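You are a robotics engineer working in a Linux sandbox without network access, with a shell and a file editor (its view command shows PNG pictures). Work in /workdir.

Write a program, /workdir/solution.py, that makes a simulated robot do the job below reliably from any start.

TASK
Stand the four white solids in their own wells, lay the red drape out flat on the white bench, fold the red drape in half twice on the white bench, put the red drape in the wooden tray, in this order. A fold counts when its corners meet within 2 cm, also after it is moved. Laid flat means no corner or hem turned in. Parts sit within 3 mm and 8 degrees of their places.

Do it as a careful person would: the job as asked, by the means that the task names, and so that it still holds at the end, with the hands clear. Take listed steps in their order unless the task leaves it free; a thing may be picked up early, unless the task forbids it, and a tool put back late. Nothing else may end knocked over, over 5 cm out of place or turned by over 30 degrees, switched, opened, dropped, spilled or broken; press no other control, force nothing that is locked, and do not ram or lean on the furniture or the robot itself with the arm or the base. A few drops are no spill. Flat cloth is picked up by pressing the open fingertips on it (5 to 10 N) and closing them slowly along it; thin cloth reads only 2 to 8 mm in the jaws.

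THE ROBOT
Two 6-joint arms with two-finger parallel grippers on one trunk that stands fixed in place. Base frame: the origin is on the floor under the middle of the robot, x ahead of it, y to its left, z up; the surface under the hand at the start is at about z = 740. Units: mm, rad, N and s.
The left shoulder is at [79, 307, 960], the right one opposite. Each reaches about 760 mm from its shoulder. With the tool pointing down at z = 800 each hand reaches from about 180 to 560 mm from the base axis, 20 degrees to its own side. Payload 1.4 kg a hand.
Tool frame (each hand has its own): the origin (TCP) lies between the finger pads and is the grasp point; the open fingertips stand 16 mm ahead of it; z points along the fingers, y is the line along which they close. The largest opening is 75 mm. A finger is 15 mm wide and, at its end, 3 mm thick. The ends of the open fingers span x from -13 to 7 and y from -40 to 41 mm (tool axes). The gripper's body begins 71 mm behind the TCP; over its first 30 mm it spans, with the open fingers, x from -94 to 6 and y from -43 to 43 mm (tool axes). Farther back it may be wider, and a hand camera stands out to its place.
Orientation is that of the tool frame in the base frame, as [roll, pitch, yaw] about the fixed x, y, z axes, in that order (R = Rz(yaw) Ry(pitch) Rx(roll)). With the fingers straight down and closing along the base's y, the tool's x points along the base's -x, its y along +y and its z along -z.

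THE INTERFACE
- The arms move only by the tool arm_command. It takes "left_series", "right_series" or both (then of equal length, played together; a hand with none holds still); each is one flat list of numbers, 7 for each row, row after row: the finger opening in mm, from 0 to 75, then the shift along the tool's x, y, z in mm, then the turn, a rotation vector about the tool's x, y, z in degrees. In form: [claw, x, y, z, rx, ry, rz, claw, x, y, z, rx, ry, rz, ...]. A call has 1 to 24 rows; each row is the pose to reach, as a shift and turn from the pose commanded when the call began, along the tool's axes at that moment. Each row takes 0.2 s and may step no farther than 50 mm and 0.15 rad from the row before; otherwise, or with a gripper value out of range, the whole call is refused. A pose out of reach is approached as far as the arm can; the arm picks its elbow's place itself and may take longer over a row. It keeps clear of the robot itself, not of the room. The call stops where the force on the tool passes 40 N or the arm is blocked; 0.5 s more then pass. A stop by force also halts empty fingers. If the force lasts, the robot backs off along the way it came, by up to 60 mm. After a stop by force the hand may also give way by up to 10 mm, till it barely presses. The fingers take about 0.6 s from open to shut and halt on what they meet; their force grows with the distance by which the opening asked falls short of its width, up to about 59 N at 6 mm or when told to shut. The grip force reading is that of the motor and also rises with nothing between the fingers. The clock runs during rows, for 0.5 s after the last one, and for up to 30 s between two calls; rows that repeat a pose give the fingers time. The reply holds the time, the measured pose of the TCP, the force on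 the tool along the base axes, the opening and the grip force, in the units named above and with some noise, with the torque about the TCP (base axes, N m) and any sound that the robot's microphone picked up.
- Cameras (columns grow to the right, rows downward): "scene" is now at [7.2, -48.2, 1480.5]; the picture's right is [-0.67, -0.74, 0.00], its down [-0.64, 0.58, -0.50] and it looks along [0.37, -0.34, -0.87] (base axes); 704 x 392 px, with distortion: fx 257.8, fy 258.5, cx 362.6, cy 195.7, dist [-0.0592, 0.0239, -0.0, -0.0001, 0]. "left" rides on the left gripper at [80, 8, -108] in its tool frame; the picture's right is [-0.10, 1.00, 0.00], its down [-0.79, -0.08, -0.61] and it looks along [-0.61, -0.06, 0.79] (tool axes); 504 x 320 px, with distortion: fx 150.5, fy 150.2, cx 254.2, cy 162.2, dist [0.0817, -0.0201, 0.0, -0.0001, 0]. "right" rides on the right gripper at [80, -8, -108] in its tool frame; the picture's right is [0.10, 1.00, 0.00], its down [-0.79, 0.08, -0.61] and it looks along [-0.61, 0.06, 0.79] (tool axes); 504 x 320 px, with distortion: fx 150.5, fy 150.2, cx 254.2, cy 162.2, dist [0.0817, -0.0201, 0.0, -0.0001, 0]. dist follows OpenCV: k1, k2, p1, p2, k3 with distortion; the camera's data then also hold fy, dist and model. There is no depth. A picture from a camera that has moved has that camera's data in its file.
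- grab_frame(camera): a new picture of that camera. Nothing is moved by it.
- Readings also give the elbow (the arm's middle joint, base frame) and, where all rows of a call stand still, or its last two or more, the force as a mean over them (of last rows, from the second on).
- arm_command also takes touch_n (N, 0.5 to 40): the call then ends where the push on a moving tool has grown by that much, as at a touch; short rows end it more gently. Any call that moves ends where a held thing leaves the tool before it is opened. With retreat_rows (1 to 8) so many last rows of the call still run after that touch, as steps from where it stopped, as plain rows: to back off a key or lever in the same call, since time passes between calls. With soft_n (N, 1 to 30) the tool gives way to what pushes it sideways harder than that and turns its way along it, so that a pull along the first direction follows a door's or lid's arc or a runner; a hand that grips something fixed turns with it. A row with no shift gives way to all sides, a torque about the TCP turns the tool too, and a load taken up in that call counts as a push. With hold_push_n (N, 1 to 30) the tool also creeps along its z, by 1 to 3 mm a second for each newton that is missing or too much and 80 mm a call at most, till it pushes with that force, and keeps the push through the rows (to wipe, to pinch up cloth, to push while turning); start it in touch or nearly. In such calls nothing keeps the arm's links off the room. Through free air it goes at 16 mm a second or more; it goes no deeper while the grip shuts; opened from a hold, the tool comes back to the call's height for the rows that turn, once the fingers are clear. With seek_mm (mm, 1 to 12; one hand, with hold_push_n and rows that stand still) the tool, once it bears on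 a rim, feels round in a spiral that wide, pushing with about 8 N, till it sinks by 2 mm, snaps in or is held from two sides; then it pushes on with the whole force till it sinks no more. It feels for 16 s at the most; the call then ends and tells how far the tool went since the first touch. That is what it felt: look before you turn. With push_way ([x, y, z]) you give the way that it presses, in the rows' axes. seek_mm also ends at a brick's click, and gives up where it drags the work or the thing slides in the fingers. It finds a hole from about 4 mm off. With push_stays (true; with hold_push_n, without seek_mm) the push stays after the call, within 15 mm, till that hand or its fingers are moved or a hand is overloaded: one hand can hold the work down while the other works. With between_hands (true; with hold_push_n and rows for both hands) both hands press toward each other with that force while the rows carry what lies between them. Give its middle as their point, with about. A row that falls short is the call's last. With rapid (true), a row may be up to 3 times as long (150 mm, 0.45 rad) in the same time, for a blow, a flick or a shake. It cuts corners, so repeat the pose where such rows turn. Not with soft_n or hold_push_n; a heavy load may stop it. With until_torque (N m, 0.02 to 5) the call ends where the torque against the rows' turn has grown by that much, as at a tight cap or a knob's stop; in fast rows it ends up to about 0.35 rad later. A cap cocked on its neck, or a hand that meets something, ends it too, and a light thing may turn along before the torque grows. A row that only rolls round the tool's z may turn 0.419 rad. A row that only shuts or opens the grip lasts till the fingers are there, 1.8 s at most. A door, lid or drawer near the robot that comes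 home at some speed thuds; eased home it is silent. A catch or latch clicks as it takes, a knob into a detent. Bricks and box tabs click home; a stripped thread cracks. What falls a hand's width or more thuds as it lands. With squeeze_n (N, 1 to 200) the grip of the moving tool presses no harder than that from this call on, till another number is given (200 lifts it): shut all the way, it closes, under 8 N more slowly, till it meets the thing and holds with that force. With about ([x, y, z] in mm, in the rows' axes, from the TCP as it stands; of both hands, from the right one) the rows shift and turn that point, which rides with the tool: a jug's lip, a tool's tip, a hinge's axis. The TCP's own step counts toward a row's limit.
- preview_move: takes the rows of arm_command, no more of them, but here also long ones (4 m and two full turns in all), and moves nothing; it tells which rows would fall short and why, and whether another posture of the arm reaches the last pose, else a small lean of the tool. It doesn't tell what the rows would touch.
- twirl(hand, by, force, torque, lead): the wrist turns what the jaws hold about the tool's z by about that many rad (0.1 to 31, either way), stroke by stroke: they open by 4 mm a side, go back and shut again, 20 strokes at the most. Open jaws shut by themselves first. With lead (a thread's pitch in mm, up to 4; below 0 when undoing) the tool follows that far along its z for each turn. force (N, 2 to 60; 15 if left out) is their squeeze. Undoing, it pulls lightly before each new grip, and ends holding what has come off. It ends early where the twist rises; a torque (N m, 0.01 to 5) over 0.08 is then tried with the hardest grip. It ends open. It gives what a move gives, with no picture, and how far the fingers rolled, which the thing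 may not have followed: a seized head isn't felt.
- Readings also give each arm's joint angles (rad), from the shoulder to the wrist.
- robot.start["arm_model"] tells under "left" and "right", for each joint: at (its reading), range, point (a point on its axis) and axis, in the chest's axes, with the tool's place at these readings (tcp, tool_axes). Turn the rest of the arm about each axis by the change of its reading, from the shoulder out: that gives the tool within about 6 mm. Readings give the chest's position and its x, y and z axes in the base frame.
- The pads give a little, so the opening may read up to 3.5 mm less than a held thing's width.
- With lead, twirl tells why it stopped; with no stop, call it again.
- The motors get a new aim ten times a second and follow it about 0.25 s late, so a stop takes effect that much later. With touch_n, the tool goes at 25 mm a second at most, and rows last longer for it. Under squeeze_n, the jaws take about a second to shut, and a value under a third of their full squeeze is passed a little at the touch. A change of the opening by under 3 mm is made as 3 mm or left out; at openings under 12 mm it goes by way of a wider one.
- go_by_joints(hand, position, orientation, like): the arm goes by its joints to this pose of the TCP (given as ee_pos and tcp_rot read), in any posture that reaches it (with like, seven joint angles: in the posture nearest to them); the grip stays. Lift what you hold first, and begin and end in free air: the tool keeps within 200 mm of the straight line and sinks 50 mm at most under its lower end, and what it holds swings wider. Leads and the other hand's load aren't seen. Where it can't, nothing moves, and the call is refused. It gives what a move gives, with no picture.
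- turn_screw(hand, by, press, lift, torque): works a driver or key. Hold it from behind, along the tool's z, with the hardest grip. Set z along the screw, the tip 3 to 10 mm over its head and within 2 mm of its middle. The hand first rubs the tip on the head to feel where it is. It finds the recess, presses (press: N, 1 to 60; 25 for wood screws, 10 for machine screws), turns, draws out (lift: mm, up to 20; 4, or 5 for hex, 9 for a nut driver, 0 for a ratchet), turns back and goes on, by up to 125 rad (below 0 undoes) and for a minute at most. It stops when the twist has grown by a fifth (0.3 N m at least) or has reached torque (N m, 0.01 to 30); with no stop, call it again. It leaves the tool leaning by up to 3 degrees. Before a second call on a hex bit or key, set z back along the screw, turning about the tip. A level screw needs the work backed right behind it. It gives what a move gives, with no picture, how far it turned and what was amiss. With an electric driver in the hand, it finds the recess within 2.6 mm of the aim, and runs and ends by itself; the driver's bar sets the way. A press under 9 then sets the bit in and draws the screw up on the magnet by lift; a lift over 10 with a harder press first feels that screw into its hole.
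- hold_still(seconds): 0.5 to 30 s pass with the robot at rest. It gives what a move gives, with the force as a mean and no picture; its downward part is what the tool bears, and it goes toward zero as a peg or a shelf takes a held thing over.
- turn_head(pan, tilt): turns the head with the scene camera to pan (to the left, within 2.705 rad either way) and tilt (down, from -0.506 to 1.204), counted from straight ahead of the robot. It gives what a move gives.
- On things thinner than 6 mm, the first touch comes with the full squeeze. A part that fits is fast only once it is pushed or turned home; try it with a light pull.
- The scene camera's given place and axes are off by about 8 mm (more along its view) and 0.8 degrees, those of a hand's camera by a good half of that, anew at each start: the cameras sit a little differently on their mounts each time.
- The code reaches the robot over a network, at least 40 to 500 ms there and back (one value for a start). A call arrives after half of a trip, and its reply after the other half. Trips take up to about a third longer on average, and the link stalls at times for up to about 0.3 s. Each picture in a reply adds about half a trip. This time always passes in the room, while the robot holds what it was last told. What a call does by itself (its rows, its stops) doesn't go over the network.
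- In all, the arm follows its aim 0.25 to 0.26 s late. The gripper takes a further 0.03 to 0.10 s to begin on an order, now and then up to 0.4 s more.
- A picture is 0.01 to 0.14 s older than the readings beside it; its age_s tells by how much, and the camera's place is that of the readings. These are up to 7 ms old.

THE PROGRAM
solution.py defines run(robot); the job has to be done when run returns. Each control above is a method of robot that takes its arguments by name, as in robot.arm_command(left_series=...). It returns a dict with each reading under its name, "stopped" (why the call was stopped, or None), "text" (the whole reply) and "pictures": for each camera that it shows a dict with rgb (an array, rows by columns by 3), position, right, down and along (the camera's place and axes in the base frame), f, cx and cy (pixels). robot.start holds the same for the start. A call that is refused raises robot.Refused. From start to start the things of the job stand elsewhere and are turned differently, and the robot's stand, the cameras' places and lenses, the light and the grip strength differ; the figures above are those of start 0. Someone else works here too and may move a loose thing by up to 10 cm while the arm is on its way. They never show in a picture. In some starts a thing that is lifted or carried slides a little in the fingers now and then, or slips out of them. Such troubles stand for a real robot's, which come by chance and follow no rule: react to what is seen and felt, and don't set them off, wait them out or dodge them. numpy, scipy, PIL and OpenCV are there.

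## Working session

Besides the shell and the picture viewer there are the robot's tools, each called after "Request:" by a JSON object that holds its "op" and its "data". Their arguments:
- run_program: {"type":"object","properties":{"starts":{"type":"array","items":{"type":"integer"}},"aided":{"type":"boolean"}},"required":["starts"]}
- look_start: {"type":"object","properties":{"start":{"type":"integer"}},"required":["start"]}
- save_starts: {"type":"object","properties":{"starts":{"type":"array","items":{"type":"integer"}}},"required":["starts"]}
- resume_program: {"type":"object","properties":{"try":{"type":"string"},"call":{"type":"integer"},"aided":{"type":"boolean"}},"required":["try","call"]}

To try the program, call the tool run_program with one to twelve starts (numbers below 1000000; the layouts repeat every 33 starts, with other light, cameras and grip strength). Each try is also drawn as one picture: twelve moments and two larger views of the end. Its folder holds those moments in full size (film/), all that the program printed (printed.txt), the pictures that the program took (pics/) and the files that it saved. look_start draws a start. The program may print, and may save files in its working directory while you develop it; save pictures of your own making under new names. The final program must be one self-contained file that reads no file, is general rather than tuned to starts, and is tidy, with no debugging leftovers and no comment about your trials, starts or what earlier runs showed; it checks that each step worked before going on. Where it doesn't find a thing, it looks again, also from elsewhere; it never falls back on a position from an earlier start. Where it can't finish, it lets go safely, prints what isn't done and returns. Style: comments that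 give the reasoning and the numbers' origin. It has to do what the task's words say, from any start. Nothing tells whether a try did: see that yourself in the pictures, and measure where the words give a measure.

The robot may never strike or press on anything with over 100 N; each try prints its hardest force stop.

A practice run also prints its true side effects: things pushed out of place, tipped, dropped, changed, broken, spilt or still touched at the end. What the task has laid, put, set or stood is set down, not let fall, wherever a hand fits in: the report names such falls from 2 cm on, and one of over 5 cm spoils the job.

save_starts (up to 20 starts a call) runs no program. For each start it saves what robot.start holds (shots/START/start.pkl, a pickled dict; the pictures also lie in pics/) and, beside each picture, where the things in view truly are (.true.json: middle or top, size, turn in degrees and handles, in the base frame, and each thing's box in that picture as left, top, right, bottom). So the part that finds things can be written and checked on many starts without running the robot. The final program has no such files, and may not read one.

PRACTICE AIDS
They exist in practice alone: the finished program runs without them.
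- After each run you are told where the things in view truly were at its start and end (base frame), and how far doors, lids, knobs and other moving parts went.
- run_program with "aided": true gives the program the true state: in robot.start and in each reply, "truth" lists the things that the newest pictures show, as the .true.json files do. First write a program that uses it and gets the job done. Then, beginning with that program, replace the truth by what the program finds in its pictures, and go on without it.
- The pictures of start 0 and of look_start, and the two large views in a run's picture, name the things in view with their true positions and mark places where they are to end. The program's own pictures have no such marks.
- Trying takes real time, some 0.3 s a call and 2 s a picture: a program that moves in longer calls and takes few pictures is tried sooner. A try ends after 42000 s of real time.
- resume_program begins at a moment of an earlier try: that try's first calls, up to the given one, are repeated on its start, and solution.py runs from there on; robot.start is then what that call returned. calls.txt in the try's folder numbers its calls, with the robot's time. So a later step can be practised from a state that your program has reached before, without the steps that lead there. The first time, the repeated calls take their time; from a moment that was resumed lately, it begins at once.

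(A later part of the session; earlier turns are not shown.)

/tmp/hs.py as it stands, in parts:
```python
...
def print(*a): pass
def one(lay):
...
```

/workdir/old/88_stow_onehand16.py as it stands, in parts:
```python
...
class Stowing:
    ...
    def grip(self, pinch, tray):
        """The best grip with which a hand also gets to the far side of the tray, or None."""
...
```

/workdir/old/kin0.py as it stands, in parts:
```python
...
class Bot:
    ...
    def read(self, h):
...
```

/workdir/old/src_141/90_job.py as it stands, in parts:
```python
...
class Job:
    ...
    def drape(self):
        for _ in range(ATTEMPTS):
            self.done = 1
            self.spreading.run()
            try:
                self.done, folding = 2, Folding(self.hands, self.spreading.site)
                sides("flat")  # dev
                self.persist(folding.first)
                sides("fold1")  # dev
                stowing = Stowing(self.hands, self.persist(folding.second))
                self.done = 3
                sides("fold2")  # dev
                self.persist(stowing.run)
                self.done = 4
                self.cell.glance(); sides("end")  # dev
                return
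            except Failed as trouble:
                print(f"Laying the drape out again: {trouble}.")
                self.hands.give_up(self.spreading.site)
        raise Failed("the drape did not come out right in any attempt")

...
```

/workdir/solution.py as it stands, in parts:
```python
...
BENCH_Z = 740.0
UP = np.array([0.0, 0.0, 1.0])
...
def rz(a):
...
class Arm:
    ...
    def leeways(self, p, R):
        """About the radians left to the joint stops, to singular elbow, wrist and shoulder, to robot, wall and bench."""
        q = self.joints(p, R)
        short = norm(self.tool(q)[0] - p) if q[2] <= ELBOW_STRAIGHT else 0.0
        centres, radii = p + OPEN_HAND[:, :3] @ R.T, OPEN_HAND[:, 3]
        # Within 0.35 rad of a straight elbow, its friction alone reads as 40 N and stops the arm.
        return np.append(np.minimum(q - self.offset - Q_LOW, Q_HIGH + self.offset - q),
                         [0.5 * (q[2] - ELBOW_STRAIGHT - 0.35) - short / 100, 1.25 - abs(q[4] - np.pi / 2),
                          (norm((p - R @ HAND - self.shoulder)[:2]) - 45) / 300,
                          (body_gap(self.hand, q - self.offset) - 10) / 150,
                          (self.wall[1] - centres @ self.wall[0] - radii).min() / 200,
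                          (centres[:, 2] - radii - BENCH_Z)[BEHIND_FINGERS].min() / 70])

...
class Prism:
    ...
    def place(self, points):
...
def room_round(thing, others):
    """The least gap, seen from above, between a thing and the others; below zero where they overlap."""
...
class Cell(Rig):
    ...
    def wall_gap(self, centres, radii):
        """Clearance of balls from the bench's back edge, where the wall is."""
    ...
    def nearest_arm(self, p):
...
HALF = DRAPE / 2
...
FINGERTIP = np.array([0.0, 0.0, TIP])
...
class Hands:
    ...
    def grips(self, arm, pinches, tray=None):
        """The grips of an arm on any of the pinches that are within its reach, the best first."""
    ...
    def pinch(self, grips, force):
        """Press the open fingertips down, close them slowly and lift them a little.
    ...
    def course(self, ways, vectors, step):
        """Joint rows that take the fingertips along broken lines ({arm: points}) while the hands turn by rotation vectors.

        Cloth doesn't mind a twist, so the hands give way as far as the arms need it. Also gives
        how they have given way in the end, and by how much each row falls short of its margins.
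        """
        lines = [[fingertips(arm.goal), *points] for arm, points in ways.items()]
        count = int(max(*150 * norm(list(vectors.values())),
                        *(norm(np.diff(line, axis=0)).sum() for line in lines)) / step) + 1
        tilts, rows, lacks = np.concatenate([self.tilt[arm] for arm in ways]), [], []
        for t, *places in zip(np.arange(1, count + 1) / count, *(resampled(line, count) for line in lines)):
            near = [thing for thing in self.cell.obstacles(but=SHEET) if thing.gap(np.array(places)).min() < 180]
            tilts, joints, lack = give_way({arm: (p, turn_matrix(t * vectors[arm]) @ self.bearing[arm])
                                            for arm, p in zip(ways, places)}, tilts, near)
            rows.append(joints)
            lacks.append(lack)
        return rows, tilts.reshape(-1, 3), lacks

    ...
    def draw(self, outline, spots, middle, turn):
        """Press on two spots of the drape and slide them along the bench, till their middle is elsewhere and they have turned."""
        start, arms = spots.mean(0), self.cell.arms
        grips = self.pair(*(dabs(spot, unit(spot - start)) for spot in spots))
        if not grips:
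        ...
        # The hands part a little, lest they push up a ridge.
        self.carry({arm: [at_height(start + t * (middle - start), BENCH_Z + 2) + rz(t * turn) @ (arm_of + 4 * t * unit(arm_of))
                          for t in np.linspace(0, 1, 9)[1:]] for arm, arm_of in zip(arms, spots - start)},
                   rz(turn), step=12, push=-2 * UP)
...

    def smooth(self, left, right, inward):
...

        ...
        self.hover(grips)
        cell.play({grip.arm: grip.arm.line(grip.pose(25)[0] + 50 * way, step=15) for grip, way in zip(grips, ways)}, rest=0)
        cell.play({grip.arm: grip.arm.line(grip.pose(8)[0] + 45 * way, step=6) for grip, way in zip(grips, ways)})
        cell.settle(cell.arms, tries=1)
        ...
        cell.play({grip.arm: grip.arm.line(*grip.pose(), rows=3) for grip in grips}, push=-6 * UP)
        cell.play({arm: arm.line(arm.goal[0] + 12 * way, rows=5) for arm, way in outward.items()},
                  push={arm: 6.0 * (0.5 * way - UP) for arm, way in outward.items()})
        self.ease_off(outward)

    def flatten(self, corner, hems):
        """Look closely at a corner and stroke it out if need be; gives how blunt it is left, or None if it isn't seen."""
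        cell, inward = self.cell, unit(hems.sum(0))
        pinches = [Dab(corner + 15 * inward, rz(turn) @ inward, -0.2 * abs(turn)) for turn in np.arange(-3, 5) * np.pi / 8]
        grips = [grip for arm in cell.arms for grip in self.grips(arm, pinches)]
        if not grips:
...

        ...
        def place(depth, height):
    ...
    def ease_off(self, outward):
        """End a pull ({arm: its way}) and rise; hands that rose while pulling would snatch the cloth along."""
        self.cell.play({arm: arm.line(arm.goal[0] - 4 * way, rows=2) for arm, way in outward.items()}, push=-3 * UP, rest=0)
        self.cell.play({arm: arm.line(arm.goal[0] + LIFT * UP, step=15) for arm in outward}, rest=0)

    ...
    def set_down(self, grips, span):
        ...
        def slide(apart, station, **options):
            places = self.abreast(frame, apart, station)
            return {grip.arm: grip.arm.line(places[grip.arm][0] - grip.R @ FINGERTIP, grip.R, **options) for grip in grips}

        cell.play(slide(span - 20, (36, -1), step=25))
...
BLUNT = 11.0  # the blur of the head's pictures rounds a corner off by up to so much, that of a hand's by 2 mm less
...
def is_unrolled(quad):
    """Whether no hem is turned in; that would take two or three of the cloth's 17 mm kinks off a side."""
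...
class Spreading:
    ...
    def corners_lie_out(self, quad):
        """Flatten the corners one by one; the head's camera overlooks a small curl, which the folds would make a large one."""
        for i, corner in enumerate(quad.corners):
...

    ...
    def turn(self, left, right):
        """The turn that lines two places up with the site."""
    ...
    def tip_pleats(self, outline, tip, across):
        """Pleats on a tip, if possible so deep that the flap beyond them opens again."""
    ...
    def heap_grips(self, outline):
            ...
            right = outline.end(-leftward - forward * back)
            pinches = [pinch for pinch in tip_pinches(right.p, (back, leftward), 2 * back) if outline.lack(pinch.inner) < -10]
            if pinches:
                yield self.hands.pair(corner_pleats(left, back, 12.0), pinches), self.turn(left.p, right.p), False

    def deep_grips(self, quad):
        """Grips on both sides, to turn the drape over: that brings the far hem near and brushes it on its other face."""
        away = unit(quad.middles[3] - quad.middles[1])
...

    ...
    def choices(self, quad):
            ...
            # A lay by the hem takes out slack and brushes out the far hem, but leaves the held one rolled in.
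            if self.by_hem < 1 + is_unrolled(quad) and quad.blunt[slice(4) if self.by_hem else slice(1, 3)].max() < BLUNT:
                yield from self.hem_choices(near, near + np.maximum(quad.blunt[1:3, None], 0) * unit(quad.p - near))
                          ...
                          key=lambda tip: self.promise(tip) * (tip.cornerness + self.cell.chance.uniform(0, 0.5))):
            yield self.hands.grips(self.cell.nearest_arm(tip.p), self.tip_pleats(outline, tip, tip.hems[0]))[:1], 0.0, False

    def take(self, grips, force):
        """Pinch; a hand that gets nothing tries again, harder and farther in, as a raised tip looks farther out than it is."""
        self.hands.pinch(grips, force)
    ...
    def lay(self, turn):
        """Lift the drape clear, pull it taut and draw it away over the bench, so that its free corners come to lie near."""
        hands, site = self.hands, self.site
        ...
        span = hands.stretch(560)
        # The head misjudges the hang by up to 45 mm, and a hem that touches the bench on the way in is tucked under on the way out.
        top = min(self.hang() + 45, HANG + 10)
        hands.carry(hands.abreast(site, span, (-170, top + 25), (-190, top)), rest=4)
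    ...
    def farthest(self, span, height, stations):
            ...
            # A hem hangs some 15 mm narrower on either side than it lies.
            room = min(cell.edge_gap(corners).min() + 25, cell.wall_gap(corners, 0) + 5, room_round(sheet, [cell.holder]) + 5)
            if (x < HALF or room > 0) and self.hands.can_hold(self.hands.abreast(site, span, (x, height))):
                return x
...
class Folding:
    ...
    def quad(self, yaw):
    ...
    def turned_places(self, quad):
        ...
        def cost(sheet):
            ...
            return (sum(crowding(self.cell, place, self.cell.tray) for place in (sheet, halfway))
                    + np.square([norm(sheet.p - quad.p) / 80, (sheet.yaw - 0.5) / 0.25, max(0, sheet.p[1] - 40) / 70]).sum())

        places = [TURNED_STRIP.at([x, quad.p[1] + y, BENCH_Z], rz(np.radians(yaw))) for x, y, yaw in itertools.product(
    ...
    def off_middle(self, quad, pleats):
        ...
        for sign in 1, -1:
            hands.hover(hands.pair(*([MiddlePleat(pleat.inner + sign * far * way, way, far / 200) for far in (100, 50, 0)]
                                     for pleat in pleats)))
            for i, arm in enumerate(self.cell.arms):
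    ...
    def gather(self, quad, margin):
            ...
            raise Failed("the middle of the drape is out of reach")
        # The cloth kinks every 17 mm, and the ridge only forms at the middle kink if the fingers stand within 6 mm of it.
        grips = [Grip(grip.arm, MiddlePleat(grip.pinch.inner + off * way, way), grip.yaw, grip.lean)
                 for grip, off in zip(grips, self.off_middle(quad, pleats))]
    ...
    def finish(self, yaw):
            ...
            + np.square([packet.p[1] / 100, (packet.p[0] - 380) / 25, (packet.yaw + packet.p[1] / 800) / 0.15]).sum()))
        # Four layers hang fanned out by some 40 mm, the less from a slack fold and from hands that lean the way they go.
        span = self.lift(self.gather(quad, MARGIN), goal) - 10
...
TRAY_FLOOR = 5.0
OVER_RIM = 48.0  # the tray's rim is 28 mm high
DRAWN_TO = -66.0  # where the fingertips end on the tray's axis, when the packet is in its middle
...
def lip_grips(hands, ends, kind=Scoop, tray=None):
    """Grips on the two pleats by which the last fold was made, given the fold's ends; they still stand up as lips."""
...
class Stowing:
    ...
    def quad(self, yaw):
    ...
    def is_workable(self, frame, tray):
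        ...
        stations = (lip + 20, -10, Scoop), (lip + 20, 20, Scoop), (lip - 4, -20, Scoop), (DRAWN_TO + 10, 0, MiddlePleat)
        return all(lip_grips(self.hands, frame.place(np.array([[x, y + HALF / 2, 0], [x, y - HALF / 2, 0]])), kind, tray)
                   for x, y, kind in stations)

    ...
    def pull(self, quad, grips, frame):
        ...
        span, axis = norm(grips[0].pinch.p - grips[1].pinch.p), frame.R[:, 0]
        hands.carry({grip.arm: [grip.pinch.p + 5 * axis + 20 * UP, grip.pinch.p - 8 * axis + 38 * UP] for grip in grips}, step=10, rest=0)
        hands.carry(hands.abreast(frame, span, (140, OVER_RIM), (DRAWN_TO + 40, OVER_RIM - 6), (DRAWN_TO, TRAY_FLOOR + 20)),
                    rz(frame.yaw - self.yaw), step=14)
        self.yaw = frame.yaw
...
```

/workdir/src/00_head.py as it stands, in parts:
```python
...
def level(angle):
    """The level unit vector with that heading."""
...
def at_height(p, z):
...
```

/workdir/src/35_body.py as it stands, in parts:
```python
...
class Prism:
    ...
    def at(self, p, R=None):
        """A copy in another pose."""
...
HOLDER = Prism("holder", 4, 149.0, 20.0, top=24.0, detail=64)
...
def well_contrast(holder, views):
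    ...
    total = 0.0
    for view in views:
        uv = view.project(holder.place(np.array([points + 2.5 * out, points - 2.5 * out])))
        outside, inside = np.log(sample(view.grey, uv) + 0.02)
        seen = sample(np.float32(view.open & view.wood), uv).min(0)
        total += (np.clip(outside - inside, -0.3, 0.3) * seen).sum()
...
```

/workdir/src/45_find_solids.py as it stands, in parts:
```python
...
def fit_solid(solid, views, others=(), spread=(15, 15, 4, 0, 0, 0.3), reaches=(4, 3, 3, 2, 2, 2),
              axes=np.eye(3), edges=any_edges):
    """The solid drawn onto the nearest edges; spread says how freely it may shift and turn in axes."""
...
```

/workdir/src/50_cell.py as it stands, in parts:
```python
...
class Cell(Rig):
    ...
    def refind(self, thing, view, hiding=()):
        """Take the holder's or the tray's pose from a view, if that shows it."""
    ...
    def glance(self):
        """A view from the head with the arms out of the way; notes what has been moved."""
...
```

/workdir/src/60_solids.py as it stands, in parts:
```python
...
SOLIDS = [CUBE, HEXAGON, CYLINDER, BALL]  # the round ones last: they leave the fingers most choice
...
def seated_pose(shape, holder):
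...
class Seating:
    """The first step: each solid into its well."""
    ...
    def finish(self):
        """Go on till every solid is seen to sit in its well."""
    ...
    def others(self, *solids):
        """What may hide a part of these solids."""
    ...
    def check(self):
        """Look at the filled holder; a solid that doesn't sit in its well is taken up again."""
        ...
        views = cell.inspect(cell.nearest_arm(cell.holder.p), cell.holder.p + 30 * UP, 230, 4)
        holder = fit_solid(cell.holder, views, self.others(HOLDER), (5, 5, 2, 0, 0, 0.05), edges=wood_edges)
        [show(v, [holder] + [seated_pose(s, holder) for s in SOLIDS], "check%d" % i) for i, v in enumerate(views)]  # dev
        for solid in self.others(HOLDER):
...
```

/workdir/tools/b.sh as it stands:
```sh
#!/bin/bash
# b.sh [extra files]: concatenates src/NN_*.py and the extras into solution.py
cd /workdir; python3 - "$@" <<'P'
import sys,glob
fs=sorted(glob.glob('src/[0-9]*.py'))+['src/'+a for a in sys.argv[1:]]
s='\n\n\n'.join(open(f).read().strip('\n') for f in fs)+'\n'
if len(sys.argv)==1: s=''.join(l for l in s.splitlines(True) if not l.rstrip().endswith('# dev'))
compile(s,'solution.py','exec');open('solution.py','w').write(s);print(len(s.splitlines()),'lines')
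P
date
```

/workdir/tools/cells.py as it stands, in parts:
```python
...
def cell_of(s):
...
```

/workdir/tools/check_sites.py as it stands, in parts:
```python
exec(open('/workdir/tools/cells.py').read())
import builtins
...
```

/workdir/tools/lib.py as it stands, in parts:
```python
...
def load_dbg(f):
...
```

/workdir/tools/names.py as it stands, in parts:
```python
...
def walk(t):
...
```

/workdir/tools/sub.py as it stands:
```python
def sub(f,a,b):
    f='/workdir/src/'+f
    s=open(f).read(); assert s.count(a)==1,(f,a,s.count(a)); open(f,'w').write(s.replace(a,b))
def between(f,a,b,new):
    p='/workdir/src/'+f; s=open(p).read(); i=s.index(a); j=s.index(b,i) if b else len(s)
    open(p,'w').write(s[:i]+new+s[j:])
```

```bash
cd /workdir; cp solution.py /tmp/before.py; python3 - <<'EOF'
import glob
R=[
('"""About the radians left to the joint stops, to singular elbow, wrist and shoulder, to robot, wall and bench."""','"""About the radians left to joint stops, to singular elbow, wrist and shoulder, to robot, wall and bench."""'),
('"""Joint rows that take the fingertips along broken lines ({arm: points}) while the hands turn by rotation vectors.','"""Joint rows that take the fingertips along broken lines ({arm: points}) as the hands turn by rotation vectors.'),
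('"""Press on two spots of the drape and slide them along the bench, till their middle is elsewhere and they have turned."""','"""Press on two spots of the drape and slide them along the bench, to a new middle and by a turn."""'),
('(start + t * (middle - start), BENCH_Z + 2) + rz(t * turn)','(start + t * (middle - start), BENCH_Z + 2)\n                          + rz(t * turn)'),
('+ 50 * way, step=15) for grip, way in zip(grips, ways)}, rest=0)','+ 50 * way, step=15) for grip, way in zip(grips, ways)},\n                  rest=0)'),
("gives how blunt it is left, or None if it isn't seen.","gives how blunt it is left, None if unseen."),
('-0.2 * abs(turn)) for turn in np.arange(-3, 5)','-0.2 * abs(turn))\n                   for turn in np.arange(-3, 5)'),
('for arm, way in outward.items()}, push=-3 * UP, rest=0)','for arm, way in outward.items()},\n                       push=-3 * UP, rest=0)'),
('grip.R @ FINGERTIP, grip.R, **options) for grip in grips}','grip.R @ FINGERTIP, grip.R, **options)\n                    for grip in grips}'),
("overlooks a small curl, which the folds would make a large one.","overlooks a small curl, which the folds would enlarge."),
('(back, leftward), 2 * back) if outline','(back, leftward), 2 * back)\n                       if outline'),
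('that brings the far hem near and brushes it on its other face.','that brings the far hem near and brushes its other face.'),
('            if self.by_hem < 1 + is_unrolled(quad) and quad.blunt[slice(4) if self.by_hem else slice(1, 3)].max() < BLUNT:','            if (self.by_hem < 1 + is_unrolled(quad)\n                    and quad.blunt[slice(4) if self.by_hem else slice(1, 3)].max() < BLUNT):'),
('yield self.hands.grips(self.cell.nearest_arm(tip.p), self.tip_pleats(outline, tip, tip.hems[0]))[:1], 0.0, False','yield (self.hands.grips(self.cell.nearest_arm(tip.p), self.tip_pleats(outline, tip, tip.hems[0]))[:1],\n                   0.0, False)'),
('as a raised tip looks farther out than it is.','as a raised tip looks too far out.'),
('pull it taut and draw it away over the bench, so that its free corners come to lie near.','pull it taut and draw it away over the bench, so that its free corners lie near.'),
('and a hem that touches the bench on the way in is tucked under on the way out.','and a hem that touches the bench on the way in\n        # is tucked under on the way out.'),
('cell.wall_gap(corners, 0) + 5, room_round(sheet','cell.wall_gap(corners, 0) + 5,\n                       room_round(sheet'),
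('(sheet.yaw - 0.5) / 0.25, max(0,','(sheet.yaw - 0.5) / 0.25,\n                                 max(0,'),
('way, far / 200) for far in (100, 50, 0)]','way, far / 200)\n                                      for far in (100, 50, 0)]'),
('and the ridge only forms at the middle kink if the fingers stand within 6 mm of it.','and the ridge only forms at the middle kink if the fingers\n        # stand within 6 mm of it.'),
('the less from a slack fold and from hands that lean the way they go.','less from a slack fold and from hands that lean the way they go.'),
('        return all(lip_grips(self.hands, frame.place(np.array([[x, y + HALF / 2, 0], [x, y - HALF / 2, 0]])), kind, tray)','        return all(lip_grips(self.hands, frame.place(np.array([[x, y + HALF / 2, 0], [x, y - HALF / 2, 0]])),\n                             kind, tray)'),
('grip.pinch.p - 8 * axis + 38 * UP] for grip in grips}','grip.pinch.p - 8 * axis + 38 * UP]\n                     for grip in grips}'),
('(DRAWN_TO + 40, OVER_RIM - 6), (DRAWN_TO, TRAY_FLOOR + 20))','(DRAWN_TO + 40, OVER_RIM - 6),\n                                  (DRAWN_TO, TRAY_FLOOR + 20))'),
]
S={f:open(f).read() for f in glob.glob('src/[0-9]*.py')}
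for a,b in R:
    n=sum(s.count(a) for s in S.values())
    if n!=1: print(n,a); continue
    for f in S: S[f]=S[f].replace(a,b)
for f,s in S.items(): open(f,'w').write(s)
EOF
tools/b.sh; awk 'length>120 {print length": "$0}' solution.py; python3 - <<'EOF'
import ast
def d(f):
    t=ast.parse(open(f).read())
    for n in ast.walk(t):
        if isinstance(n,(ast.FunctionDef,ast.ClassDef,ast.Module)) and ast.get_docstring(n) is not None: n.body[0].value.value=''
    return ast.dump(t)
print(d('/tmp/before.py')==d('/workdir/solution.py'))
EOF
python3 tools/names.py; OMP_NUM_THREADS=1 timeout 200 python3 /tmp/mc.py 16 | tail -6; OMP_NUM_THREADS=1 timeout 200 python3 /tmp/hs.py | cut -c1-60; sed -n 1,40p solution.py; sed -n '/^class Job/,$p' solution.py; cp solution.py old/clean_176.py; cp -r src old/src_176
```

```text
3329 lines
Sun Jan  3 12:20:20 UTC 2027
True
unused []
10 L25 six [409. 551.] gap 33 reach 429: set -50 0.43, ins 35 0.92 (2s)
11 L4 cyl [612.  23.] gap 93 reach 617: setL -60 0.45, fetch, ins 55 0.79 (19s)
12 L20 six [579.  54.] gap 62 reach 574: set -45 0.26, ins 35 0.90 (3s)
13 L29 six [392. 431.] gap 47 reach 357: set -50 0.29, ins 5 0.99 (2s)
14 L4 cyl [538. -84.] gap 50 reach 524: setL 115 0.64, fetch, set -50 0.46, ins 55 0.79 (23s)
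15 L30 six [540.  23.] gap 138 reach 554: setL 105 0.56, fetch, ins -35 0.10 (10s)
0 site [ 420. -240.] 0 cost 6.5: [132   0] 0.20r h88 | [132 
4 site [ 490. -330.] 29 cost 6.7: [84 48] 0.51r h50 | [96 24
7 site [ 420. -260.] 0 cost 6.8: [108  72] -0.63r h129 | [13
12 site [ 450. -310.] 5 cost 5.2: [60 72] 0.33l h23 | [96  0
16 site [ 430. -270.] 0 cost 4.9: [60 72] 0.85r h56 | [84 72
20 site [ 420. -270.] 0 cost 7.2: [84 96] 0.51r h106 | [108 
24 site [ 470. -310.] 14 cost 7.2: [132  36] -1.61r h100 | [
30 site [ 420. -260.] 0 cost 9.1: [180  72] 0.53r h193 | [18
"""Seat four solids in their wells, then spread, fold and stow a drape."""
import copy
import itertools
import re

import cv2
import numpy as np
from scipy.optimize import least_squares
from scipy.spatial.distance import cdist
from scipy.spatial.transform import Rotation

BENCH_Z = 740.0
UP = np.array([0.0, 0.0, 1.0])


class Failed(Exception):
    """A step could not be done; the text says why."""


class Stopped(Failed):
    """A move ended before its last row."""


class Moved(Failed):
    """A thing is not where it was seen, or was not gripped; nothing is spoilt yet."""


def rx(a):
    c, s = np.cos(a), np.sin(a)
    return np.array([[1, 0, 0], [0, c, -s], [0, s, c]])


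def ry(a):
    c, s = np.cos(a), np.sin(a)
    return np.array([[c, 0, s], [0, 1, 0], [-s, 0, c]])


def rz(a):
    c, s = np.cos(a), np.sin(a)
    return np.array([[c, -s, 0], [s, c, 0], [0, 0, 1]])
class Job:
    """The steps in their order, each begun again when it goes wrong."""

    def __init__(self, robot):
        self.cell = Cell(robot)
        self.hands = Hands(self.cell)
        self.seating, self.spreading = Seating(self.cell), Spreading(self.hands)
        self.done = 0  # how many of the steps

    def persist(self, step):
        """Run a step, and again as long as it fails before it has disturbed the drape."""
        for _ in range(3):
            try:
                return step()
            except Moved as trouble:
                print(f"Looking again: {trouble}.")
                self.hands.give_up(self.spreading.site)
        raise Failed("the drape could not be gripped")

    def drape(self):
        for _ in range(ATTEMPTS):
            self.done = 1
            self.spreading.run()
            try:
                self.done, folding = 2, Folding(self.hands, self.spreading.site)
                self.persist(folding.first)
                stowing = Stowing(self.hands, self.persist(folding.second))
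                self.done = 3
                self.persist(stowing.run)
                self.done = 4
                return
            except Failed as trouble:
                print(f"Laying the drape out again: {trouble}.")
                self.hands.give_up(self.spreading.site)
                self.spreading.folded, self.spreading.by_hem = True, 0
        raise Failed("the drape did not come out right in any attempt")

    def work(self):
        self.cell.survey()
        self.seating.run()
        print("The solids sit in their wells.")
        self.drape()

    def free_hands(self):
        """After a step has been given up: let go of what is still held, and stand clear."""
        if any(arm.claw == 0 for arm in self.cell.arms):
            self.hands.give_up(self.spreading.site)
        self.cell.park(self.cell.arms)

    def put_back(self, thing):
        """Slide the tray or the holder back to where it stood, or up to 25 mm short of it if that is easier."""
        cell, home = self.cell, self.cell.homes.get(thing and thing.name)
        if not home:
            return
        cell.glance()
        for short in 25, 10, 0:
            if norm(thing.p - home.p) < 36 and abs(wrap(thing.yaw - home.yaw)) < 0.35:
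                break
            goals = [home] + [home.at(home.p + short * level(way)) for way in np.arange(8) * np.pi / 4]
            # It must not stay where it is, so a grip at the very end of the reach is tried too.
            cell.shift(thing, max(goals, key=lambda goal: min(cell.shift_plan(thing, goal)[0], 0.4)
                                  - 0.05 * (goal is not home) + can_slide(cell, thing, goal)), least=-0.8)

    def recheck(self):
        """The drape, or a grip that shifted the holder, may have upset a solid since it was seated."""
        if self.done:
            self.seating.finish()
            self.put_back(self.cell.holder)

    def run(self):
        cell = self.cell
        for part in (self.work, self.free_hands, lambda: self.put_back(cell.tray),
                     lambda: self.put_back(cell.holder), self.recheck, self.free_hands):
            try:
                part()
            except (Failed, cell.robot.Refused) as trouble:
                print(f"Giving this up: {trouble}.")
        undone = STEPS[:len(cell.seated) < len(SOLIDS)] + STEPS[max(1, self.done):]
        print(f"Not done: {'; '.join(undone)}." if undone else "All steps are done.")


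def run(robot):
    Job(robot).run()
```

```bash
cd /workdir; cat > /tmp/chk2.py <<'EOF'
exec(open('/workdir/tools/cells.py').read())
from multiprocessing import Pool
import builtins
def print(*a): pass
def one(a):
    f0,d=a
    L=[load_dbg(f) for f in sorted(glob.glob(f0.replace('check0','check?')))]
    views=[l[0] for l in L]; holder,*seats=L[0][1]
    c=cell_of(1); rng=np.random.default_rng(len(f0)+int(f0[-14:-11]))
    c.holder=holder.at(at_height(holder.p,holder.rest_z)+d*level(rng.uniform(0,7)),rz(d/120*rng.choice([-1,1]))@holder.R)
    for s in SOLIDS: c.solids[s.name]=seated_pose(s,c.holder)
    c.inspect=lambda *a: views
    Seating(c).check()
    return '173' in f0 or '174' in f0, 4-len(c.seated)
fs=sorted(glob.glob('/workdir/runs/1[67][935]*/dbg_*check0.pkl'))
for d in (0,8,15):
    R=Pool(2).map(one,[(f,d) for f in fs]); builtins.print(d,'good:',''.join(str(n) for p,n in R if not p),'askew:',[n for p,n in R if p])
EOF
OMP_NUM_THREADS=1 python3 /tmp/chk2.py; cd tools; python3 - <<'EOF'
from sub import sub
sub('60_solids.py','''        holder = fit_solid(cell.holder, views, self.others(HOLDER), (5, 5, 2, 0, 0, 0.05), edges=wood_edges)
''','''        for view in views:
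            cell.refind(cell.holder, view)
        holder = fit_solid(cell.holder, views, self.others(HOLDER), (5, 5, 2, 0, 0, 0.05), edges=wood_edges)
''')
sub('90_job.py','''            self.seating.finish()
''','''            self.cell.glance()
            self.seating.finish()
''')
EOF
cd ..; OMP_NUM_THREADS=1 python3 /tmp/chk2.py
```

```text
0 good: 00000000000000000000000000000000000000000000 askew: [0, 1, 1, 1, 1, 1, 1, 1, 0, 0]
8 good: 00000000000000000000000000000000000000000000 askew: [0, 1, 1, 1, 1, 1, 1, 1, 0, 0]
15 good: 11013140004200020000000200433300020303000000 askew: [0, 2, 3, 1, 3, 1, 1, 1, 2, 0]
0 good: 00000000000000000000000000000000000000000000 askew: [0, 1, 1, 1, 1, 1, 1, 1, 0, 0]
8 good: 00000000000000000000000000000000000000000000 askew: [0, 1, 1, 1, 1, 1, 1, 1, 0, 0]
15 good: 00000000000000000000000000000000000000000000 askew: [0, 1, 1, 1, 1, 1, 1, 1, 0, 0]
```

```bash
cd /workdir; tools/b.sh; python3 tools/names.py; cp solution.py old/clean_176.py; rm -r old/src_176; cp -r src old/src_176; grep -n "SPY\|TRUTH\|open(\|pickle" solution.py | head
```

```text
3332 lines
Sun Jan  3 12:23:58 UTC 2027
unused []
```

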